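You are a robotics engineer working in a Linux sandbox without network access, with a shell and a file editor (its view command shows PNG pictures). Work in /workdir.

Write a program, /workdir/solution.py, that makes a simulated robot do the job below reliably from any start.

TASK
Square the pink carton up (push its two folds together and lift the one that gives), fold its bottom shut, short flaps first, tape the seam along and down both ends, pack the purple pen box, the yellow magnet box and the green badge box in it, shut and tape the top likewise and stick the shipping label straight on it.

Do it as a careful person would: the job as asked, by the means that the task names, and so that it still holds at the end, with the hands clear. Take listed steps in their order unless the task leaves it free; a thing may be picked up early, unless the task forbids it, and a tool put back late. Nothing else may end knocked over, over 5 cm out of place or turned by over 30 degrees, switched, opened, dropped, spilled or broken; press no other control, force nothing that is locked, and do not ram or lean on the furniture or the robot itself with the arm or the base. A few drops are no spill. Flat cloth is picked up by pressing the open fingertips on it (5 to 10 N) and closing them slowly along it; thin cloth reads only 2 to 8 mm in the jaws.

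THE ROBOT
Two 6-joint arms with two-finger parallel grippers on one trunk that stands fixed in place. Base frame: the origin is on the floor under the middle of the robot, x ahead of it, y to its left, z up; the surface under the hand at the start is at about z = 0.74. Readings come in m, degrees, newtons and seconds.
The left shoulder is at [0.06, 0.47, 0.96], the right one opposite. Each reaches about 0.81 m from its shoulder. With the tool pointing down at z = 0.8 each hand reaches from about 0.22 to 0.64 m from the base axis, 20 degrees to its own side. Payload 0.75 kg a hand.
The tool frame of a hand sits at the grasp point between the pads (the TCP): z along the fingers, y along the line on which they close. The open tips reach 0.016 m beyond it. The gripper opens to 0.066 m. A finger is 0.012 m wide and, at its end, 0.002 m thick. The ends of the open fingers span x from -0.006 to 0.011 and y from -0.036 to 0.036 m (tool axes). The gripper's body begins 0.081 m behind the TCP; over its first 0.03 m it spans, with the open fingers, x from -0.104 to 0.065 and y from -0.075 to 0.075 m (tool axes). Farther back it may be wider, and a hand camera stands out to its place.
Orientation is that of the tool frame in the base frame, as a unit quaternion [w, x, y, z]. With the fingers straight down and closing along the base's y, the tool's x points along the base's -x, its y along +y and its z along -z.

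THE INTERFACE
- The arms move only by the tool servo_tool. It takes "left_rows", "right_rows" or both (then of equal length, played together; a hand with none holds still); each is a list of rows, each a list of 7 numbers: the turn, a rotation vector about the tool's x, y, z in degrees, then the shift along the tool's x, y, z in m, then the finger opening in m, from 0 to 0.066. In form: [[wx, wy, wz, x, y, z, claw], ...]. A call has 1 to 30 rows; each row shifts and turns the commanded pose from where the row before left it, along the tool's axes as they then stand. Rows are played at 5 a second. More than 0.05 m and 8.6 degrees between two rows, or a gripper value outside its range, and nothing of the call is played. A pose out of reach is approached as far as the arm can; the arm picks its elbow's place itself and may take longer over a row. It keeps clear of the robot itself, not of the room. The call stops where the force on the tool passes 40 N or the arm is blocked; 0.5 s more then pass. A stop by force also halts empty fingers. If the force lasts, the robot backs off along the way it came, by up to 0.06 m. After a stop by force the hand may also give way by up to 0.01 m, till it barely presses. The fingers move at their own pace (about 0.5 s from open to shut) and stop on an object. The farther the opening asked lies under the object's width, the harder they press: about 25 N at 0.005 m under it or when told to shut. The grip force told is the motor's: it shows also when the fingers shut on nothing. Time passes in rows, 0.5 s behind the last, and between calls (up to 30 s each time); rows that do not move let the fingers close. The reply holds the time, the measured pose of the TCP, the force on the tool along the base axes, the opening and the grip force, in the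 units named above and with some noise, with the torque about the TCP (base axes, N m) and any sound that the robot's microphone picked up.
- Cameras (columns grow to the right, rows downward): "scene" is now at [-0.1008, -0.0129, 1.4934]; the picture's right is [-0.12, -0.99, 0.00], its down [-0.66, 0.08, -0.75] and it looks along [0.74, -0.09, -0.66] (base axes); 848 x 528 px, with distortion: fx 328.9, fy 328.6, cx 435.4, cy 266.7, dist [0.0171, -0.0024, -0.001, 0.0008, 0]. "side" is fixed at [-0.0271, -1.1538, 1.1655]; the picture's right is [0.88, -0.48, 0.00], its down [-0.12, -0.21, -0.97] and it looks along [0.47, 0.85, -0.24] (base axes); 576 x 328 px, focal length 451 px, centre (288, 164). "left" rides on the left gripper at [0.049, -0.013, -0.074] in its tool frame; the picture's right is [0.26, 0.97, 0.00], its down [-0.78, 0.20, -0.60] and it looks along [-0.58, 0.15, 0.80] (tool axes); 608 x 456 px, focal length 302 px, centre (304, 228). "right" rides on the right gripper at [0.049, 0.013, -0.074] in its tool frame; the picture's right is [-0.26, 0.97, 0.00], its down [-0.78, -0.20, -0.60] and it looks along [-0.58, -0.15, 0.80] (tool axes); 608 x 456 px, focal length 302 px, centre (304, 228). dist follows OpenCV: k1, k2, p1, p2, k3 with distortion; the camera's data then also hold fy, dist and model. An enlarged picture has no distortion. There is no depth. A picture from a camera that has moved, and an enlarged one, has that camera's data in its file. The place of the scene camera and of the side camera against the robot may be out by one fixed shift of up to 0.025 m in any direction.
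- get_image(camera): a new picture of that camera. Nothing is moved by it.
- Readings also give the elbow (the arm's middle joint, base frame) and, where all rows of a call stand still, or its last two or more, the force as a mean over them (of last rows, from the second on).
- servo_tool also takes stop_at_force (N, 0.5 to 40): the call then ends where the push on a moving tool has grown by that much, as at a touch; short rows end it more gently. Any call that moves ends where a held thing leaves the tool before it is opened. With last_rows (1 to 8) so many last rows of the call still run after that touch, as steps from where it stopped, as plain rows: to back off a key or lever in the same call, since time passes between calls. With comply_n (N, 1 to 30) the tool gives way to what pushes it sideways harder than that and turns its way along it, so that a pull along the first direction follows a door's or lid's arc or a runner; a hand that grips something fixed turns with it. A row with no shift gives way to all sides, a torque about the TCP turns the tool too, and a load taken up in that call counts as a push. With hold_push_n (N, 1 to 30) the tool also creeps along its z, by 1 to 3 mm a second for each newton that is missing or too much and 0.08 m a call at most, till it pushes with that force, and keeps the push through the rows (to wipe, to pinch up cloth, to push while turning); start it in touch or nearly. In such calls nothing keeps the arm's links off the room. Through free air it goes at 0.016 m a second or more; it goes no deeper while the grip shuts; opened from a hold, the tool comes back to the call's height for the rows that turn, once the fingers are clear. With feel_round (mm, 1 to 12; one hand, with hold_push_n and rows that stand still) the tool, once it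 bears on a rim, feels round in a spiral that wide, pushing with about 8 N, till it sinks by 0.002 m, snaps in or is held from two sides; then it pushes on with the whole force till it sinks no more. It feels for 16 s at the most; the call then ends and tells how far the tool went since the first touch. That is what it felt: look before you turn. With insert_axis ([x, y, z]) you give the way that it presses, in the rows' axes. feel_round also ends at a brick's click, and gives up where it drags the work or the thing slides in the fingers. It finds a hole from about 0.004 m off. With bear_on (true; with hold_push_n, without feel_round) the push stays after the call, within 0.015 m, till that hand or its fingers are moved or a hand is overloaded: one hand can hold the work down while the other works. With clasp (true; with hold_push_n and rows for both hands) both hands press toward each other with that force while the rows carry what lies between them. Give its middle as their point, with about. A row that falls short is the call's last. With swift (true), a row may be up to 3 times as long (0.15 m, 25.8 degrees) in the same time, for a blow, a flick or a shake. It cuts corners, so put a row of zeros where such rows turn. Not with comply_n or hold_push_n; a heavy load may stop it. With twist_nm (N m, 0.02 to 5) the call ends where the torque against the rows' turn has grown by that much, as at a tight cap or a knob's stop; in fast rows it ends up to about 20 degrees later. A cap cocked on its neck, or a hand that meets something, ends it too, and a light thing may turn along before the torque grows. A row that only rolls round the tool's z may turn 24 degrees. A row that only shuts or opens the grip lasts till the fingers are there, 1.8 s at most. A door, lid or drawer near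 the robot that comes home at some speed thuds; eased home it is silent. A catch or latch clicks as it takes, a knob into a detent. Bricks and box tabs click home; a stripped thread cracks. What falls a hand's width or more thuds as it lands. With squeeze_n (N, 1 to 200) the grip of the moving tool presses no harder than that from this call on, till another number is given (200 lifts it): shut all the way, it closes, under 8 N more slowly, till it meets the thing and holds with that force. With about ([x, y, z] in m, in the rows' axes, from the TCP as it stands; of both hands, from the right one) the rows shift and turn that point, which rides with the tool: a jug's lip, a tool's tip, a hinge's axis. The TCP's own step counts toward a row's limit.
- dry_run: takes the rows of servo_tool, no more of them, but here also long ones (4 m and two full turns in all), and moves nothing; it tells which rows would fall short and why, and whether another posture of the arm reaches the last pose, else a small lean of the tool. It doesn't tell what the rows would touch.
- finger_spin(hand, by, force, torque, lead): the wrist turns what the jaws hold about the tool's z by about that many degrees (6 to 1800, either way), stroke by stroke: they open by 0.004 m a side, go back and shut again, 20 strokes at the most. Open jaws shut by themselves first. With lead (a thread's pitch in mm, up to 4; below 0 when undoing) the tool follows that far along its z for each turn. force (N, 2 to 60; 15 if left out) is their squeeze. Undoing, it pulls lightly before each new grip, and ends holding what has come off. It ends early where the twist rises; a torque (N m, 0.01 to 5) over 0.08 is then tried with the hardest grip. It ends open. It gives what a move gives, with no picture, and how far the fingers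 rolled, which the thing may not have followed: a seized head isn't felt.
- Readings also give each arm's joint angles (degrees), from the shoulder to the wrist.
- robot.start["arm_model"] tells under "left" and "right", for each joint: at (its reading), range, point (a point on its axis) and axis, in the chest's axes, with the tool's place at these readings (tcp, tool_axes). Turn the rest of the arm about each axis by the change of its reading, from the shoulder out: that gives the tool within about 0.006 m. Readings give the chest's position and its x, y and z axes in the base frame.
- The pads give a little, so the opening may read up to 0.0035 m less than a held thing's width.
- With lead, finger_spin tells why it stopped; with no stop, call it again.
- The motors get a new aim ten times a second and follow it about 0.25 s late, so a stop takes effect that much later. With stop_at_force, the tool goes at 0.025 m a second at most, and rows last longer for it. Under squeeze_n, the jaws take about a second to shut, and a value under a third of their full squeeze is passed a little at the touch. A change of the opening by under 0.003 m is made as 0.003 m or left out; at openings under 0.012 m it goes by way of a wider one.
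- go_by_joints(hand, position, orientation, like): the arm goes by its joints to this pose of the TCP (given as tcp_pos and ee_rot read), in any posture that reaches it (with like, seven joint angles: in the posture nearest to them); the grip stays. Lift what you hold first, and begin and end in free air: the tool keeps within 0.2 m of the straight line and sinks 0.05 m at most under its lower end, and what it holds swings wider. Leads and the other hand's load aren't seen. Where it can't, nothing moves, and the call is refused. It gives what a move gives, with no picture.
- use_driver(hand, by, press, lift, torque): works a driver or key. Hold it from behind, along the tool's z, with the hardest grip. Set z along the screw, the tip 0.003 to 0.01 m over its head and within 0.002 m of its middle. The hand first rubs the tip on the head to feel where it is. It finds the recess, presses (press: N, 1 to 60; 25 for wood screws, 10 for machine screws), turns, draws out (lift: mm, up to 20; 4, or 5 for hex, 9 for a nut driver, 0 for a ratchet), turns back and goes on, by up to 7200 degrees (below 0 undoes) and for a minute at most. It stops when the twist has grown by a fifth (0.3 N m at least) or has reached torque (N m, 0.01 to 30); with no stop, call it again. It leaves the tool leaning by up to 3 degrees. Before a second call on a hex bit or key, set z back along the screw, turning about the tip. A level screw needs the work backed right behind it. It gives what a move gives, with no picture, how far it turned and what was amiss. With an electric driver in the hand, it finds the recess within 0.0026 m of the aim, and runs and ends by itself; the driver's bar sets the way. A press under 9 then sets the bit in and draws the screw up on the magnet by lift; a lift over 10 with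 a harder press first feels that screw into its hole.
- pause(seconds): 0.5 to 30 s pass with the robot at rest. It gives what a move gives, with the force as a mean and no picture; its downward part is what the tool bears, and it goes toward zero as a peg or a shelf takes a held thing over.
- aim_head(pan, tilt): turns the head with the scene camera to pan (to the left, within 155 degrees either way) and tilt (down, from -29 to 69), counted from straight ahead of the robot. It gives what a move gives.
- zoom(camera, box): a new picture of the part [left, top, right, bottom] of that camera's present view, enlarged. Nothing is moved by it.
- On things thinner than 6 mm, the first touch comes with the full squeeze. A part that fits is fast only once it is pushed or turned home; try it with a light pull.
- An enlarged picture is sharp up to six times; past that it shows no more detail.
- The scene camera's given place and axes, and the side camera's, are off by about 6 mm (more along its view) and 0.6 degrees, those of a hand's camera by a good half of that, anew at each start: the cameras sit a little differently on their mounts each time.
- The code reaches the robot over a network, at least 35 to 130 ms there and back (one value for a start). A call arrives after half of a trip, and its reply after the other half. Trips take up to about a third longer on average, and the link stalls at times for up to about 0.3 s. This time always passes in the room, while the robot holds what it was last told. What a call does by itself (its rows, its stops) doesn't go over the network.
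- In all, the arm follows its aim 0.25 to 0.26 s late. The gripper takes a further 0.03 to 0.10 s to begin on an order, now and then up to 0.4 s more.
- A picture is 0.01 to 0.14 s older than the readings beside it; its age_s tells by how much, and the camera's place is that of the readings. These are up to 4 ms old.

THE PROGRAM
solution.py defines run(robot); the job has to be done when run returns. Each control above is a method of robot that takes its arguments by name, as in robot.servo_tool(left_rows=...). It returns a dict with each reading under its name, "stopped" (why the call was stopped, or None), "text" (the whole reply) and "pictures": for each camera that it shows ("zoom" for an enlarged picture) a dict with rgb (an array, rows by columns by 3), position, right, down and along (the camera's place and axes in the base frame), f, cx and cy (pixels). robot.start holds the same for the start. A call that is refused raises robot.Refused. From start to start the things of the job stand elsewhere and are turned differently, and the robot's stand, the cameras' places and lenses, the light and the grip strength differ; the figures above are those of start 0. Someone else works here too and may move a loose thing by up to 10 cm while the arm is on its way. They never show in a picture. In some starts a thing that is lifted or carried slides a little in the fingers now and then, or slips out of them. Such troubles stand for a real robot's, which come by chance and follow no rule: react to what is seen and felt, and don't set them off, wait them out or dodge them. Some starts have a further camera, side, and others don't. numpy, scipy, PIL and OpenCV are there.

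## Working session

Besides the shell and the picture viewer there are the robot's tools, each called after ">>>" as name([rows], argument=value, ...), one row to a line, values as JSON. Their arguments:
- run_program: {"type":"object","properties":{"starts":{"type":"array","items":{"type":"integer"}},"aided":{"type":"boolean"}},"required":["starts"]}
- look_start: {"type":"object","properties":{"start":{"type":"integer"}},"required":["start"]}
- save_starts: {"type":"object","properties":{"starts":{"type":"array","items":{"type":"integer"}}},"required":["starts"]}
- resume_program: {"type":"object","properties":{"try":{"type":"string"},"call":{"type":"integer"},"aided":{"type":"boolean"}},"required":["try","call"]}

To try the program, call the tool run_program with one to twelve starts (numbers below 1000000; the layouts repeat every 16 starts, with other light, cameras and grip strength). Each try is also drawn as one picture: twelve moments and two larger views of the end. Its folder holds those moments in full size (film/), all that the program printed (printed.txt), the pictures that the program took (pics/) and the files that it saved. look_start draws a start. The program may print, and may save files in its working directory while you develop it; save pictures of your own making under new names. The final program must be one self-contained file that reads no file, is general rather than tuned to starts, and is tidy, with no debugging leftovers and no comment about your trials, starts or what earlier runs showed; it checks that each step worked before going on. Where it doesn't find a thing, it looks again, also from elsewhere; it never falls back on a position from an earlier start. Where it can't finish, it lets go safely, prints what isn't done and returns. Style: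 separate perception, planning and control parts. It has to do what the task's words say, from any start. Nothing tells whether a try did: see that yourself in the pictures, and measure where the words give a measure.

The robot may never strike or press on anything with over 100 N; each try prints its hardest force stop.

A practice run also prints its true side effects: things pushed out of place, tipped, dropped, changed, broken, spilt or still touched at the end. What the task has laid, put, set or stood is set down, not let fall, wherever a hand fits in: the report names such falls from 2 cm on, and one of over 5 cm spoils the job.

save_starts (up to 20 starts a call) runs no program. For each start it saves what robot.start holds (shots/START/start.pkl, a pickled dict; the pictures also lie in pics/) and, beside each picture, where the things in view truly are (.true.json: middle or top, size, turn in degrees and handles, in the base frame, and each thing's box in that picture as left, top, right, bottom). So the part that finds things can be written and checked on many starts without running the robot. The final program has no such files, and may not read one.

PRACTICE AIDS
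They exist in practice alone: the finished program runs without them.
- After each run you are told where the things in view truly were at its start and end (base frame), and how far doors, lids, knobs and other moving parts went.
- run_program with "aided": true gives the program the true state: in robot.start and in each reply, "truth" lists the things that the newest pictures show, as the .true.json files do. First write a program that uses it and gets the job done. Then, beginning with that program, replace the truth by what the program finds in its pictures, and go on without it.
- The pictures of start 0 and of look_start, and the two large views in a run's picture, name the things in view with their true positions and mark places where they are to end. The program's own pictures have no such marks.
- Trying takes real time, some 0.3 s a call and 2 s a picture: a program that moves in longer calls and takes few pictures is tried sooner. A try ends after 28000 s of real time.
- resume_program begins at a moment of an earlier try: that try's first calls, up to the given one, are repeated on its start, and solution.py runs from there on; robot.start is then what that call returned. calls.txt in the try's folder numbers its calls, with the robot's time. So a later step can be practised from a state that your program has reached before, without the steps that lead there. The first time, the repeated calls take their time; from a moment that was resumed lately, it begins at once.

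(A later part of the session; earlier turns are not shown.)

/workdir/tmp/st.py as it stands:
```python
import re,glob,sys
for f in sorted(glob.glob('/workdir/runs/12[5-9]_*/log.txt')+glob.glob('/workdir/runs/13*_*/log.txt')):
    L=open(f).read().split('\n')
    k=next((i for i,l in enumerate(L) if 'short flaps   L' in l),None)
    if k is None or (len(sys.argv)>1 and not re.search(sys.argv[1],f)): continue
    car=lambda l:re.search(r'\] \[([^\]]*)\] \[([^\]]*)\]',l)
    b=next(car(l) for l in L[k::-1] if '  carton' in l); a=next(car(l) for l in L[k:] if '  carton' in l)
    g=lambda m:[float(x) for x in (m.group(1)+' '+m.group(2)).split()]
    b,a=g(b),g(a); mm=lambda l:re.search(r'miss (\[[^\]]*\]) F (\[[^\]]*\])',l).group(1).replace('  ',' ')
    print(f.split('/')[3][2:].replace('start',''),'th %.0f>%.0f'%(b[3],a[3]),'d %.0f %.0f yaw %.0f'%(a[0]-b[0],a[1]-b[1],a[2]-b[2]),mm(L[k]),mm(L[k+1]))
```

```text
truly, at the end (base frame, m): pink carton middle [0.374, -0.173, 0.792], turned 161.0 degrees; purple pen box middle [0.358, -0.116, 0.762], turned -20.0 degrees; pink carton inside top [0.402, -0.091, 0.748], turned 161.0 degrees; yellow magnet box middle [0.359, -0.038, 0.763], turned 162.0 degrees; green badge box middle [0.433, -0.064, 0.764], turned 160.0 degrees; shipping label middle [0.387, -0.128, 0.845], turned -108.0 degrees; teal tape gun middle [0.493, -0.514, 0.769], turned 9.0 degrees; pink carton front top flap middle [0.388, -0.132, 0.843], turned to 90.3 degrees (shut 90.0, open 0.0)
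truly, parts that move: pink carton left bottom flap turns from 90 (shut) to 0 (open) degrees: 0 at the start, 0 to 152.9 on the way, 89.7 at the end; pink carton front bottom flap turns from 90 (shut) to 0 (open) degrees: 0 at the start, -35.6 to 90.4 on the way, 90 at the end; pink carton left wall turns from 90 (shut) to 0 (open) degrees: 2 at the start, 2 to 135 on the way, 88.1 at the end; pink carton back bottom flap turns from 90 (shut) to 0 (open) degrees: 0 at the start, -40.6 to 90.5 on the way, 90 at the end; pink carton back wall turns from 90 (shut) to 0 (open) degrees: 178 at the start, 45 to 178 on the way, 91.9 at the end; pink carton left top flap turns from 90 (shut) to 0 (open) degrees: 0 at the start, 0 to 158.6 on the way, 96.8 at the end; pink carton right bottom flap turns from 90 (shut) to 0 (open) degrees: -0 at the start, -0 to 158.8 on the way, 89.7 at the end; pink carton front top flap turns from 90 (shut) to 0 (open) degrees: 0 at the start, -44.1 to 90.5 on the way, 90.3 at the end
/workdir/dev/cart.py:17: UserWarning: Optimal rotation is not uniquely or poorly defined for the given sets of vectors.
  R=Rot.align_vectors(B-B.mean(0),A-A.mean(0))[0].as_matrix(); c=B.mean(0)-R@A.mean(0)
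MARK tidy_gun call 542 t 958

start 89: the program ran to its end; ended at 974 s after 548 calls; force stops 0; side effects: none; picture: runs/138_start89/film.png
truly, at the start (base frame, m): pink carton middle [0.47, -0.13, 0.742], turned -101.0 degrees; purple pen box middle [0.525, 0.25, 0.755], turned 92.0 degrees; pink carton inside top [0.427, -0.122, 0.828], turned -101.0 degrees; yellow magnet box middle [0.37, 0.09, 0.756], turned -6.0 degrees; green badge box middle [0.396, 0.209, 0.758], turned -87.0 degrees; shipping label middle [0.618, 0.085, 0.815], turned -115.0 degrees; pink carton front bottom flap middle [0.378, -0.112, 0.742], turned to 0.0 degrees (shut 90.0, open 0.0); pink carton left bottom flap middle [0.389, -0.078, 0.749], turned to 0.0 degrees (shut 90.0, open 0.0); pink carton left wall middle [0.477, -0.096, 0.749], turned to 2.0 degrees (shut 90.0, open 0.0); pink carton back bottom flap middle [0.345, -0.279, 0.752], turned to 0.0 degrees (shut 90.0, open 0.0); pink carton back wall middle [0.438, -0.297, 0.752], turned to 178.0 degrees (shut 90.0, open 0.0); pink carton right bottom flap middle [0.342, -0.314, 0.745], turned to -0.0 degrees (shut 90.0, open 0.0); pink carton left top flap middle [0.565, -0.113, 0.749], turned to 0.0 degrees (shut 90.0, open 0.0); pink carton front top flap middle [0.562, -0.148, 0.742], turned to 0.0 degrees (shut 90.0, open 0.0); pink carton back top flap middle [0.53, -0.315, 0.752], turned to 0.0 degrees (shut 90.0, open 0.0); label feeder middle [0.642, 0.074, 0.777], turned -115.0 degrees
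truly, at the end (base frame, m): pink carton middle [0.363, -0.188, 0.792], turned 157.0 degrees; purple pen box middle [0.346, -0.131, 0.762], turned 158.0 degrees; pink carton inside top [0.397, -0.108, 0.748], turned 157.0 degrees; yellow magnet box middle [0.352, -0.053, 0.763], turned -24.0 degrees; green badge box middle [0.42, -0.081, 0.764], turned -24.0 degrees; shipping label middle [0.377, -0.143, 0.845], turned -113.0 degrees; teal tape gun middle [0.502, -0.508, 0.769], turned 9.0 degrees; pink carton front top flap middle [0.38, -0.148, 0.843], turned to 90.2 degrees (shut 90.0, open 0.0); pink carton left top flap middle [0.466, -0.139, 0.834], turned to 96.7 degrees (shut 90.0, open 0.0)
truly, parts that move: pink carton front bottom flap turns from 90 (shut) to 0 (open) degrees: 0 at the start, -35.7 to 90.3 on the way, 90 at the end; pink carton left bottom flap turns from 90 (shut) to 0 (open) degrees: 0 at the start, 0 to 149.4 on the way, 89.7 at the end; pink carton left wall turns from 90 (shut) to 0 (open) degrees: 2 at the start, 2 to 135 on the way, 87.8 at the end; pink carton back bottom flap turns from 90 (shut) to 0 (open) degrees: 0 at the start, -39.2 to 90.4 on the way, 90 at the end; pink carton back wall turns from 90 (shut) to 0 (open) degrees: 178 at the start, 45 to 178 on the way, 92.2 at the end; pink carton right bottom flap turns from 90 (shut) to 0 (open) degrees: -0 at the start, -0 to 158.7 on the way, 89.7 at the end; pink carton left top flap turns from 90 (shut) to 0 (open) degrees: 0 at the start, 0 to 158.3 on the way, 96.7 at the end; pink carton front top flap turns from 90 (shut) to 0 (open) degrees: 0 at the start, -41.2 to 90.4 on the way, 90.2 at the end
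Setback: the green box has moved
MARK tidy_gun call 548 t 974

start 90: the program ran to its end; ended at 947 s after 520 calls; force stops 0; side effects: none; picture: runs/138_start90/film.png
truly, at the start (base frame, m): pink carton middle [0.475, -0.117, 0.742], turned -93.0 degrees; purple pen box middle [0.463, 0.152, 0.755], turned -2.0 degrees; pink carton inside top [0.431, -0.114, 0.828], turned -93.0 degrees; yellow magnet box middle [0.415, 0.081, 0.756], turned -1.0 degrees; green badge box middle [0.445, 0.248, 0.758], turned -98.0 degrees; shipping label middle [0.624, 0.174, 0.815], turned -111.0 degrees; pink carton left bottom flap middle [0.387, -0.077, 0.749], turned to 0.0 degrees (shut 90.0, open 0.0); pink carton front bottom flap middle [0.382, -0.112, 0.742], turned to 0.0 degrees (shut 90.0, open 0.0); pink carton left wall middle [0.477, -0.082, 0.749], turned to 2.0 degrees (shut 90.0, open 0.0); pink carton back bottom flap middle [0.373, -0.282, 0.752], turned to 0.0 degrees (shut 90.0, open 0.0); pink carton right bottom flap middle [0.375, -0.317, 0.745], turned to -0.0 degrees (shut 90.0, open 0.0); pink carton back wall middle [0.467, -0.286, 0.752], turned to 178.0 degrees (shut 90.0, open 0.0); label feeder middle [0.648, 0.165, 0.777], turned -111.0 degrees; pink carton left top flap middle [0.567, -0.086, 0.749], turned to 0.0 degrees (shut 90.0, open 0.0); pink carton front top flap middle [0.569, -0.121, 0.742], turned to 0.0 degrees (shut 90.0, open 0.0)
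truly, at the end (base frame, m): pink carton middle [0.358, -0.19, 0.792], turned 155.0 degrees; purple pen box middle [0.343, -0.131, 0.762], turned -24.0 degrees; pink carton inside top [0.395, -0.111, 0.748], turned 155.0 degrees; yellow magnet box middle [0.354, -0.055, 0.763], turned -25.0 degrees; green badge box middle [0.419, -0.081, 0.763], turned -24.0 degrees; shipping label middle [0.374, -0.146, 0.846], turned -115.0 degrees; teal tape gun middle [0.491, -0.516, 0.769], turned 9.0 degrees; pink carton front top flap middle [0.376, -0.15, 0.843], turned to 90.2 degrees (shut 90.0, open 0.0); pink carton left top flap middle [0.463, -0.144, 0.834], turned to 96.5 degrees (shut 90.0, open 0.0)
truly, parts that move: pink carton left bottom flap turns from 90 (shut) to 0 (open) degrees: 0 at the start, 0 to 149.7 on the way, 89.7 at the end; pink carton front bottom flap turns from 90 (shut) to 0 (open) degrees: 0 at the start, -36.4 to 90.3 on the way, 90 at the end; pink carton left wall turns from 90 (shut) to 0 (open) degrees: 2 at the start, 2 to 135 on the way, 87.7 at the end; pink carton back bottom flap turns from 90 (shut) to 0 (open) degrees: 0 at the start, -39.2 to 90.4 on the way, 90 at the end; pink carton right bottom flap turns from 90 (shut) to 0 (open) degrees: -0 at the start, -0 to 158.5 on the way, 89.7 at the end; pink carton back wall turns from 90 (shut) to 0 (open) degrees: 178 at the start, 45 to 178 on the way, 92.3 at the end; pink carton left top flap turns from 90 (shut) to 0 (open) degrees: 0 at the start, 0 to 158.1 on the way, 96.5 at the end; pink carton front top flap turns from 90 (shut) to 0 (open) degrees: 0 at the start, -42.3 to 90.4 on the way, 90.2 at the end
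Setback: the green box has moved
MARK tidy_gun call 520 t 946

start 91: the program ran to its end; ended at 939 s after 517 calls; force stops 0; side effects: none; picture: runs/138_start91/film.png
truly, at the start (base frame, m): pink carton middle [0.461, -0.084, 0.742], turned -97.0 degrees; purple pen box middle [0.489, 0.245, 0.755], turned -160.0 degrees; pink carton inside top [0.417, -0.079, 0.828], turned -97.0 degrees; yellow magnet box middle [0.353, 0.112, 0.756], turned 101.0 degrees; green badge box middle [0.497, 0.152, 0.758], turned 174.0 degrees; shipping label middle [0.648, 0.115, 0.815], turned -118.0 degrees; pink carton left bottom flap middle [0.376, -0.038, 0.749], turned to 0.0 degrees (shut 90.0, open 0.0); pink carton front bottom flap middle [0.368, -0.073, 0.742], turned to 0.0 degrees (shut 90.0, open 0.0); pink carton back bottom flap middle [0.347, -0.241, 0.752], turned to 0.0 degrees (shut 90.0, open 0.0); pink carton left wall middle [0.466, -0.05, 0.749], turned to 2.0 degrees (shut 90.0, open 0.0); pink carton right bottom flap middle [0.346, -0.277, 0.745], turned to -0.0 degrees (shut 90.0, open 0.0); pink carton back wall middle [0.44, -0.253, 0.752], turned to 178.0 degrees (shut 90.0, open 0.0); pink carton left top flap middle [0.555, -0.061, 0.749], turned to 0.0 degrees (shut 90.0, open 0.0); pink carton front top flap middle [0.554, -0.096, 0.742], turned to 0.0 degrees (shut 90.0, open 0.0); label feeder middle [0.671, 0.103, 0.777], turned -118.0 degrees; pink carton back top flap middle [0.533, -0.265, 0.752], turned to 0.0 degrees (shut 90.0, open 0.0)
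truly, at the end (base frame, m): pink carton middle [0.369, -0.18, 0.792], turned 157.0 degrees; purple pen box middle [0.354, -0.121, 0.762], turned 157.0 degrees; pink carton inside top [0.403, -0.1, 0.748], turned 157.0 degrees; yellow magnet box middle [0.363, -0.047, 0.763], turned 157.0 degrees; green badge box middle [0.431, -0.074, 0.764], turned 156.0 degrees; shipping label middle [0.384, -0.14, 0.845], turned -113.0 degrees; teal tape gun middle [0.487, -0.517, 0.769], turned 9.0 degrees; pink carton front top flap middle [0.386, -0.141, 0.843], turned to 90.2 degrees (shut 90.0, open 0.0); pink carton left top flap middle [0.472, -0.131, 0.834], turned to 96.7 degrees (shut 90.0, open 0.0)
truly, parts that move: pink carton left bottom flap turns from 90 (shut) to 0 (open) degrees: 0 at the start, 0 to 149.5 on the way, 89.7 at the end; pink carton front bottom flap turns from 90 (shut) to 0 (open) degrees: 0 at the start, -36.6 to 90.3 on the way, 90 at the end; pink carton back bottom flap turns from 90 (shut) to 0 (open) degrees: 0 at the start, -39 to 90.4 on the way, 90 at the end; pink carton left wall turns from 90 (shut) to 0 (open) degrees: 2 at the start, 2 to 135 on the way, 87.7 at the end; pink carton right bottom flap turns from 90 (shut) to 0 (open) degrees: -0 at the start, -0 to 159 on the way, 89.7 at the end; pink carton back wall turns from 90 (shut) to 0 (open) degrees: 178 at the start, 45 to 178 on the way, 92.3 at the end; pink carton left top flap turns from 90 (shut) to 0 (open) degrees: 0 at the start, 0 to 158.3 on the way, 96.7 at the end; pink carton front top flap turns from 90 (shut) to 0 (open) degrees: 0 at the start, -44.8 to 90.4 on the way, 90.2 at the end
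MARK tidy_gun call 517 t 938

start 92: the program ran to its end; ended at 1104 s after 591 calls; force stops 0; side effects: none; picture: runs/138_start92/film.png
truly, at the start (base frame, m): pink carton middle [0.475, -0.061, 0.742], turned -92.0 degrees; purple pen box middle [0.539, 0.237, 0.755], turned -154.0 degrees; pink carton inside top [0.43, -0.06, 0.828], turned -92.0 degrees; yellow magnet box middle [0.369, 0.138, 0.756], turned -79.0 degrees; green badge box middle [0.468, 0.104, 0.758], turned -174.0 degrees; shipping label middle [0.707, 0.169, 0.815], turned -59.0 degrees; pink carton back bottom flap middle [0.377, -0.229, 0.752], turned to 0.0 degrees (shut 90.0, open 0.0); pink carton front bottom flap middle [0.381, -0.059, 0.742], turned to 0.0 degrees (shut 90.0, open 0.0); pink carton left bottom flap middle [0.386, -0.024, 0.749], turned to 0.0 degrees (shut 90.0, open 0.0); pink carton right bottom flap middle [0.38, -0.264, 0.745], turned to -0.0 degrees (shut 90.0, open 0.0); pink carton back wall middle [0.471, -0.231, 0.752], turned to 178.0 degrees (shut 90.0, open 0.0); pink carton left wall middle [0.476, -0.026, 0.749], turned to 2.0 degrees (shut 90.0, open 0.0); pink carton right wall middle [0.47, -0.267, 0.745], turned to 2.0 degrees (shut 90.0, open 0.0); pink carton back top flap middle [0.564, -0.234, 0.752], turned to 0.0 degrees (shut 90.0, open 0.0); pink carton front top flap middle [0.569, -0.064, 0.742], turned to 0.0 degrees (shut 90.0, open 0.0); pink carton left top flap middle [0.566, -0.029, 0.749], turned to 0.0 degrees (shut 90.0, open 0.0)
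truly, at the end (base frame, m): pink carton middle [0.383, -0.186, 0.792], turned 156.0 degrees; purple pen box middle [0.371, -0.13, 0.762], turned 156.0 degrees; pink carton inside top [0.419, -0.107, 0.748], turned 156.0 degrees; yellow magnet box middle [0.381, -0.053, 0.763], turned -25.0 degrees; green badge box middle [0.444, -0.08, 0.764], turned 155.0 degrees; shipping label middle [0.401, -0.14, 0.845], turned -112.0 degrees; teal tape gun middle [0.544, -0.464, 0.769], turned 11.0 degrees; pink carton front top flap middle [0.401, -0.146, 0.843], turned to 90.2 degrees (shut 90.0, open 0.0); pink carton left top flap middle [0.488, -0.14, 0.835], turned to 95.6 degrees (shut 90.0, open 0.0)
truly, parts that move: pink carton back bottom flap turns from 90 (shut) to 0 (open) degrees: 0 at the start, -43.1 to 90.5 on the way, 90 at the end; pink carton front bottom flap turns from 90 (shut) to 0 (open) degrees: 0 at the start, -39.1 to 90.3 on the way, 90 at the end; pink carton left bottom flap turns from 90 (shut) to 0 (open) degrees: 0 at the start, 0 to 147.7 on the way, 89.7 at the end; pink carton right bottom flap turns from 90 (shut) to 0 (open) degrees: -0 at the start, -0 to 159.1 on the way, 89.7 at the end; pink carton back wall turns from 90 (shut) to 0 (open) degrees: 178 at the start, 45 to 178 on the way, 92.2 at the end; pink carton left wall turns from 90 (shut) to 0 (open) degrees: 2 at the start, 2 to 135 on the way, 87.8 at the end; pink carton right wall turns from 90 (shut) to 0 (open) degrees: 2 at the start, 2 to 135 on the way, 87.8 at the end; pink carton back top flap turns from 90 (shut) to 0 (open) degrees: 0 at the start, -43.6 to 90.3 on the way, 90.2 at the end
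/workdir/dev/cart.py:17: UserWarning: Optimal rotation is not uniquely or poorly defined for the given sets of vectors.
  R=Rot.align_vectors(B-B.mean(0),A-A.mean(0))[0].as_matrix(); c=B.mean(0)-R@A.mean(0)
   NOTE thud
Setback: stopped in row 17 (right hand): the held thing left the tool; the commanded pose is now the measured one
Setback: the tape gun lies out of reach
MARK tidy_gun call 591 t 1104

start 93: the program ran to its end; ended at 980 s after 523 calls; force stops 0; side effects: none; picture: runs/138_start93/film.png
truly, at the start (base frame, m): pink carton middle [0.47, -0.055, 0.742], turned -90.0 degrees; purple pen box middle [0.456, 0.25, 0.755], turned 31.0 degrees; pink carton inside top [0.425, -0.055, 0.828], turned -90.0 degrees; yellow magnet box middle [0.355, 0.136, 0.756], turned 7.0 degrees; green badge box middle [0.515, 0.128, 0.758], turned -87.0 degrees; shipping label middle [0.6, 0.17, 0.815], turned -90.0 degrees; pink carton back bottom flap middle [0.376, -0.225, 0.752], turned to 0.0 degrees (shut 90.0, open 0.0); pink carton front bottom flap middle [0.376, -0.055, 0.742], turned to 0.0 degrees (shut 90.0, open 0.0); pink carton left bottom flap middle [0.38, -0.02, 0.749], turned to 0.0 degrees (shut 90.0, open 0.0); pink carton right bottom flap middle [0.38, -0.26, 0.745], turned to -0.0 degrees (shut 90.0, open 0.0); pink carton back wall middle [0.47, -0.225, 0.752], turned to 178.0 degrees (shut 90.0, open 0.0); pink carton left wall middle [0.47, -0.02, 0.749], turned to 2.0 degrees (shut 90.0, open 0.0); pink carton right wall middle [0.47, -0.26, 0.745], turned to 2.0 degrees (shut 90.0, open 0.0); pink carton back top flap middle [0.564, -0.225, 0.752], turned to 0.0 degrees (shut 90.0, open 0.0); pink carton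 front top flap middle [0.564, -0.055, 0.742], turned to 0.0 degrees (shut 90.0, open 0.0); pink carton left top flap middle [0.56, -0.02, 0.749], turned to 0.0 degrees (shut 90.0, open 0.0)
truly, at the end (base frame, m): pink carton middle [0.361, -0.187, 0.792], turned 157.0 degrees; purple pen box middle [0.345, -0.13, 0.762], turned -24.0 degrees; pink carton inside top [0.396, -0.107, 0.748], turned 157.0 degrees; yellow magnet box middle [0.355, -0.05, 0.763], turned -23.0 degrees; green badge box middle [0.423, -0.076, 0.764], turned -23.0 degrees; shipping label middle [0.377, -0.141, 0.845], turned -113.0 degrees; teal tape gun middle [0.491, -0.465, 0.769], turned 9.0 degrees; pink carton front top flap middle [0.378, -0.147, 0.843], turned to 90.2 degrees (shut 90.0, open 0.0); pink carton left top flap middle [0.464, -0.139, 0.834], turned to 96.6 degrees (shut 90.0, open 0.0)
truly, parts that move: pink carton back bottom flap turns from 90 (shut) to 0 (open) degrees: 0 at the start, -39.8 to 90.4 on the way, 90 at the end; pink carton front bottom flap turns from 90 (shut) to 0 (open) degrees: 0 at the start, -38.7 to 90.3 on the way, 90 at the end; pink carton left bottom flap turns from 90 (shut) to 0 (open) degrees: 0 at the start, 0 to 148.7 on the way, 89.7 at the end; pink carton right bottom flap turns from 90 (shut) to 0 (open) degrees: -0 at the start, -0 to 158.8 on the way, 89.7 at the end; pink carton back wall turns from 90 (shut) to 0 (open) degrees: 178 at the start, 45 to 178 on the way, 92.3 at the end; pink carton left wall turns from 90 (shut) to 0 (open) degrees: 2 at the start, 2 to 135 on the way, 87.7 at the end; pink carton right wall turns from 90 (shut) to 0 (open) degrees: 2 at the start, 2 to 135 on the way, 87.7 at the end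; pink carton back top flap turns from 90 (shut) to 0 (open) degrees: 0 at the start, -43.2 to 90.3 on the way, 90.2 at the end
MARK tidy_gun call 523 t 979

start 94: the program ran to its end; ended at 1182 s after 636 calls; force stops 0; side effects: none; picture: runs/138_start94/film.png
truly, at the start (base frame, m): pink carton middle [0.505, -0.141, 0.742], turned -89.0 degrees; purple pen box middle [0.379, 0.194, 0.755], turned -136.0 degrees; pink carton inside top [0.46, -0.142, 0.828], turned -89.0 degrees; yellow magnet box middle [0.391, 0.042, 0.756], turned -74.0 degrees; green badge box middle [0.498, 0.21, 0.758], turned -166.0 degrees; shipping label middle [0.623, 0.123, 0.815], turned -118.0 degrees; pink carton left bottom flap middle [0.415, -0.107, 0.749], turned to 0.0 degrees (shut 90.0, open 0.0); pink carton front bottom flap middle [0.411, -0.142, 0.742], turned to 0.0 degrees (shut 90.0, open 0.0); pink carton left wall middle [0.504, -0.106, 0.749], turned to 2.0 degrees (shut 90.0, open 0.0); pink carton back bottom flap middle [0.413, -0.312, 0.752], turned to 0.0 degrees (shut 90.0, open 0.0); pink carton back wall middle [0.507, -0.311, 0.752], turned to 178.0 degrees (shut 90.0, open 0.0); pink carton left top flap middle [0.594, -0.105, 0.749], turned to 0.0 degrees (shut 90.0, open 0.0); pink carton front top flap middle [0.599, -0.14, 0.742], turned to 0.0 degrees (shut 90.0, open 0.0); pink carton back top flap middle [0.6, -0.31, 0.752], turned to 0.0 degrees (shut 90.0, open 0.0)
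truly, at the end (base frame, m): pink carton middle [0.365, -0.18, 0.792], turned 158.0 degrees; purple pen box middle [0.348, -0.123, 0.762], turned 158.0 degrees; pink carton inside top [0.397, -0.1, 0.748], turned 158.0 degrees; yellow magnet box middle [0.355, -0.046, 0.763], turned -22.0 degrees; green badge box middle [0.424, -0.074, 0.764], turned 156.0 degrees; shipping label middle [0.377, -0.137, 0.845], turned -112.0 degrees; teal tape gun middle [0.49, -0.517, 0.769], turned 9.0 degrees; pink carton front top flap middle [0.381, -0.14, 0.843], turned to 90.2 degrees (shut 90.0, open 0.0); pink carton left top flap middle [0.467, -0.13, 0.834], turned to 96.7 degrees (shut 90.0, open 0.0)
truly, parts that move: pink carton left bottom flap turns from 90 (shut) to 0 (open) degrees: 0 at the start, 0 to 150.5 on the way, 89.7 at the end; pink carton front bottom flap turns from 90 (shut) to 0 (open) degrees: 0 at the start, -36.8 to 90.3 on the way, 90 at the end; pink carton left wall turns from 90 (shut) to 0 (open) degrees: 2 at the start, 2 to 135 on the way, 87.7 at the end; pink carton back bottom flap turns from 90 (shut) to 0 (open) degrees: 0 at the start, -39.4 to 90.5 on the way, 90 at the end; pink carton back wall turns from 90 (shut) to 0 (open) degrees: 178 at the start, 45 to 178 on the way, 92.3 at the end; pink carton left top flap turns from 90 (shut) to 0 (open) degrees: 0 at the start, 0 to 158.5 on the way, 96.7 at the end; pink carton front top flap turns from 90 (shut) to 0 (open) degrees: 0 at the start, -41.2 to 90.4 on the way, 90.2 at the end; pink carton back top flap turns from 90 (shut) to 0 (open) degrees: 0 at the start, -48 to 90.3 on the way, 90.2 at the end
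Setback: the tape gun has slid in the fingers
Setback: the tape gun has slid in the fingers
MARK tidy_gun call 636 t 1181

start 95: the program ran to its end; ended at 1137 s after 632 calls; force stops 0; side effects: none; picture: runs/138_start95/film.png
truly, at the start (base frame, m): pink carton middle [0.47, -0.105, 0.742], turned -90.0 degrees; purple pen box middle [0.453, 0.189, 0.755], turned 16.0 degrees; pink carton inside top [0.425, -0.105, 0.828], turned -90.0 degrees; yellow magnet box middle [0.379, 0.06, 0.756], turned 91.0 degrees; green badge box middle [0.477, 0.059, 0.758], turned 7.0 degrees; shipping label middle [0.6, 0.12, 0.815], turned -90.0 degrees; pink carton left bottom flap middle [0.38, -0.07, 0.749], turned to 0.0 degrees (shut 90.0, open 0.0); pink carton front bottom flap middle [0.376, -0.105, 0.742], turned to 0.0 degrees (shut 90.0, open 0.0); pink carton back bottom flap middle [0.376, -0.275, 0.752], turned to 0.0 degrees (shut 90.0, open 0.0); pink carton left wall middle [0.47, -0.07, 0.749], turned to 2.0 degrees (shut 90.0, open 0.0); pink carton back wall middle [0.47, -0.275, 0.752], turned to 178.0 degrees (shut 90.0, open 0.0); label feeder middle [0.626, 0.12, 0.777], turned -90.0 degrees; pink carton left top flap middle [0.56, -0.07, 0.749], turned to 0.0 degrees (shut 90.0, open 0.0); pink carton front top flap middle [0.564, -0.105, 0.742], turned to 0.0 degrees (shut 90.0, open 0.0); pink carton back top flap middle [0.564, -0.275, 0.752], turned to 0.0 degrees (shut 90.0, open 0.0)
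truly, at the end (base frame, m): pink carton middle [0.364, -0.182, 0.792], turned 154.0 degrees; purple pen box middle [0.354, -0.126, 0.762], turned -26.0 degrees; pink carton inside top [0.403, -0.104, 0.748], turned 154.0 degrees; yellow magnet box middle [0.365, -0.048, 0.763], turned 155.0 degrees; green badge box middle [0.431, -0.074, 0.764], turned -23.0 degrees; shipping label middle [0.38, -0.137, 0.845], turned -116.0 degrees; teal tape gun middle [0.497, -0.509, 0.769], turned 9.0 degrees; pink carton front top flap middle [0.383, -0.143, 0.843], turned to 90.2 degrees (shut 90.0, open 0.0); pink carton left top flap middle [0.47, -0.139, 0.835], turned to 95.3 degrees (shut 90.0, open 0.0)
truly, parts that move: pink carton left bottom flap turns from 90 (shut) to 0 (open) degrees: 0 at the start, 0 to 148.2 on the way, 89.7 at the end; pink carton front bottom flap turns from 90 (shut) to 0 (open) degrees: 0 at the start, -38.2 to 90.3 on the way, 90 at the end; pink carton back bottom flap turns from 90 (shut) to 0 (open) degrees: 0 at the start, -38.5 to 90.4 on the way, 90 at the end; pink carton left wall turns from 90 (shut) to 0 (open) degrees: 2 at the start, 2 to 135 on the way, 87.9 at the end; pink carton back wall turns from 90 (shut) to 0 (open) degrees: 178 at the start, 45 to 178 on the way, 92.1 at the end; pink carton left top flap turns from 90 (shut) to 0 (open) degrees: 0 at the start, 0 to 156.4 on the way, 95.3 at the end; pink carton front top flap turns from 90 (shut) to 0 (open) degrees: 0 at the start, -41.2 to 90.4 on the way, 90.2 at the end; pink carton back top flap turns from 90 (shut) to 0 (open) degrees: 0 at the start, -42.4 to 90.3 on the way, 90.2 at the end
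Setback: stopped in row 3 (left hand): the held thing left the tool; the commanded pose is now the measured one
Setback: the tape gun has slid in the fingers
Setback: the tape gun has slid in the fingers
MARK tidy_gun call 632 t 1137

start 96: the program ran to its end; ended at 947 s after 537 calls; force stops 0; side effects: none; picture: runs/138_start96/film.png
truly, at the start (base frame, m): purple pen box middle [0.449, 0.227, 0.755], turned 104.0 degrees; pink carton inside top [0.44, -0.107, 0.828], turned -94.0 degrees; yellow magnet box middle [0.347, 0.117, 0.756], turned 147.0 degrees; green badge box middle [0.484, 0.087, 0.758], turned -165.0 degrees; shipping label middle [0.653, 0.113, 0.815], turned -112.0 degrees; pink carton front bottom flap middle [0.39, -0.104, 0.742], turned to 0.0 degrees (shut 90.0, open 0.0); pink carton left bottom flap middle [0.397, -0.069, 0.749], turned to 0.0 degrees (shut 90.0, open 0.0); pink carton back bottom flap middle [0.379, -0.274, 0.752], turned to 0.0 degrees (shut 90.0, open 0.0); pink carton left wall middle [0.486, -0.075, 0.749], turned to 2.0 degrees (shut 90.0, open 0.0); pink carton back wall middle [0.473, -0.28, 0.752], turned to 178.0 degrees (shut 90.0, open 0.0); pink carton right bottom flap middle [0.381, -0.309, 0.745], turned to -0.0 degrees (shut 90.0, open 0.0); pink carton right wall middle [0.47, -0.315, 0.745], turned to 2.0 degrees (shut 90.0, open 0.0); pink carton front top flap middle [0.578, -0.117, 0.742], turned to 0.0 degrees (shut 90.0, open 0.0); pink carton left top flap middle [0.576, -0.081, 0.749], turned to 0.0 degrees (shut 90.0, open 0.0); pink carton back top flap middle [0.566, -0.286, 0.752], turned to 0.0 degrees (shut 90.0, open 0.0); teal tape gun middle [0.494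, -0.516, 0.769], turned 10.0 degrees
truly, at the end (base frame, m): pink carton middle [0.374, -0.188, 0.792], turned 156.0 degrees; purple pen box middle [0.357, -0.131, 0.762], turned 155.0 degrees; pink carton inside top [0.409, -0.108, 0.748], turned 156.0 degrees; yellow magnet box middle [0.369, -0.051, 0.763], turned 156.0 degrees; green badge box middle [0.435, -0.08, 0.764], turned 156.0 degrees; shipping label middle [0.391, -0.146, 0.845], turned -114.0 degrees; teal tape gun middle [0.5, -0.506, 0.769], turned 13.0 degrees; pink carton front top flap middle [0.391, -0.148, 0.843], turned to 90.2 degrees (shut 90.0, open 0.0); pink carton left top flap middle [0.477, -0.14, 0.835], turned to 95.2 degrees (shut 90.0, open 0.0)
truly, parts that move: pink carton front bottom flap turns from 90 (shut) to 0 (open) degrees: 0 at the start, -40.3 to 90.4 on the way, 90 at the end; pink carton left bottom flap turns from 90 (shut) to 0 (open) degrees: 0 at the start, 0 to 148.5 on the way, 89.7 at the end; pink carton back bottom flap turns from 90 (shut) to 0 (open) degrees: 0 at the start, -41.6 to 90.4 on the way, 90 at the end; pink carton left wall turns from 90 (shut) to 0 (open) degrees: 2 at the start, 2 to 135 on the way, 87.9 at the end; pink carton back wall turns from 90 (shut) to 0 (open) degrees: 178 at the start, 45 to 178 on the way, 92.1 at the end; pink carton right bottom flap turns from 90 (shut) to 0 (open) degrees: -0 at the start, -0 to 159.3 on the way, 89.7 at the end; pink carton right wall turns from 90 (shut) to 0 (open) degrees: 2 at the start, 2 to 135 on the way, 87.9 at the end; pink carton front top flap turns from 90 (shut) to 0 (open) degrees: 0 at the start, -42.5 to 90.4 on the way, 90.2 at the end
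Setback: the fingers have missed the yellow box
MARK tidy_gun call 537 t 946
```

```bash
cd /workdir; python3 tmp/st.py 138_ | cut -c1-40; cat tmp/far.sh; for r in runs/138_*; do echo -n "$(basename $r) "; grep "   tape " $r/log.txt | awk '{print $2}' | awk 'length==20' | tr '\n' ' '; echo; done
```

```text
8_85 th 89>88 d -1 2 yaw 0 [5 3 5] [ 4 -
8_86 th 89>89 d 0 0 yaw 0 [3 4 5] [ 4 -4
8_87 th 89>88 d -1 -1 yaw -1 [4 5 4] [ 3
8_88 th 89>89 d -1 2 yaw 0 [2 4 3] [ 4 -
8_89 th 90>89 d 0 2 yaw 0 [2 3 3] [ 4 -5
8_90 th 91>89 d 0 3 yaw -1 [4 4 4] [ 6 -
8_91 th 89>89 d -1 0 yaw -1 [3 1 4] [ 4 
8_92 th 87>87 d 0 3 yaw 1 [3 4 4] [ 4 -6
8_93 th 89>89 d -1 2 yaw 0 [2 3 4] [ 5 -
8_94 th 90>89 d -1 0 yaw 0 [2 4 2] [ 4 -
8_95 th 89>89 d -1 3 yaw 0 [1 3 3] [ 5 -
8_96 th 87>87 d -2 3 yaw 1 [3 3 4] [ 3 -
#!/bin/bash
# far-end and near-end presses of runs
for r in "$@"; do echo "== $r"; grep -v "bear\|room" /workdir/runs/$r/log.txt | awk '/NOTE/{n=n" <"$2$3$4">"; next} /roll \(0.136|roll \(0.102|roll \(-0.136,-0.032|roll \(0.142/{sub(/F \[[^\]]*\]/,""); sub(/call [0-9]+/,""); gsub(/ +/," "); print $0 n} /held|Setback|tape [0-9a-f]{20}$/{print} {n=""}' | cut -c1-175; done
138_start85 bbbbbbbb000000000000 bdddddddddddd2000000 cccccccccccccccccccc c6bbbbbbbbbbba0bbbbb 
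138_start86 7ccccccbbcbb90000000 ddccccccccc300000000 7cdddddddcdddddddddd bbbbbbbbbbbbbbbbbbcc 
138_start87 6bbbbbbbbbbbb0000000 cccccccccccb00000000 7ddddddddccccccccccd bbbbbbbbbbbbbbbbbbbc 
138_start88 bcccccccbcbb30000000 6dddddddddddc0000000 ccccccccccccdddddddd 6ccccccccccccccccccc 
138_start89 6cccccccccccc0000000 b6cddddddddddc000000 cccccccccccccccccccc ab6ccccccccccccccccc 
138_start90 6ccccccbbbbb90000000 7ccccccccccc00000000 6ccccccccccccccccccc 6bbbbbbbbbbbbbbbbbbb 
138_start91 7cccccccccccb0000000 cccccddddddd00000000 6ccccccccccccccccccc 9bbbbbbbbbbbbccccccc 
138_start92 7bbbbbbbbbbb70000000 aa6dddddddddddd00000 9ccccccccccccccccccc ab6ccccccccccccccccc 
138_start93 7bbbbbbbbbbb90000000 01cddddddcccdb000000 6ccccccccccccccccccc 75bbbbbbbbbbbbbbbbbb 
138_start94 6bbbbbbbbbbbb0000000 ccccccccccb000000000 7ccccccccccccccccccc bbbbbbbbbbbbbbbbbbbb 
138_start95 9bbbbbbbbbbb50000000 27ddcddccccddc000000 8ccccccccccccccccccc 96cccccccccccccccccc 
138_start96 bbbbbbbbbbbb00000000 94bddddddddddc400000 cccccccccccccccccccc aa7ccccccccccccccccc 
```

```bash
cd /workdir; ls; ls dev; cat dev/build.py
```

```text
dev
old
pics
runs
shots
solution.py
start0
tmp
__pycache__
bot.py
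build.py
cam.py
cart.py
core.py
geo.py
go.sh
gunx.py
job.py
kin.py
lab.py
last.sh
log.sh
plan.py
pr.sh
run.py
sheet.py
snap.sh
tail.sh
tapelog.sh
tp.py
vision.py
"""Joins the development files into one self-contained solution."""
import re, sys
D='/workdir/dev/'
def text(name):
    lines=[l for l in open(D+name).read().split('\n') if not l.endswith('# dev') and not re.match(r'(from \S+ )?import ',l)]
    return '\n'.join(lines).strip('\n')+'\n'
core,plan,vision,job=map(text,('core.py','plan.py','vision.py','job.py'))
def cut(s,title):
    i=re.search(r'^# -+ '+re.escape(title),s,re.M).start(); return s[:i],s[i:]
basics,control=cut(core,'arm control')
shapes,planning=cut(plan,'planning')
head='''"""Squares a carton up, tapes its bottom, packs three boxes in it, tapes its top and labels it.

The parts: geometry and kinematics; the things' shapes; perception (matching those shapes to pictures);
planning (the poses for each move); control (the arms, the tape gun and the steps of the job).
"""
from collections import namedtuple
from functools import partial
from itertools import product

import cv2
import numpy as np
from scipy.ndimage import binary_fill_holes
from scipy.optimize import least_squares
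from scipy.spatial.transform import Rotation

'''
s=head+'\n\n'.join(p.strip('\n')+'\n' for p in (basics,shapes,vision,planning,control,job))
s=re.sub(r'\n{4,}','\n\n\n',s)
s=re.sub(r'([^\n])\n\n(def |class )',r'\1\n\n\n\2',s); s=re.sub(r'(# -+ [^\n]*|# (?:the things|finding things)[^\n]*)\n\n\n',r'\1\n\n',s)
open(sys.argv[1] if len(sys.argv)>1 else '/workdir/solution.py','w').write(s)
print(len(s.split('\n')),'lines')
```

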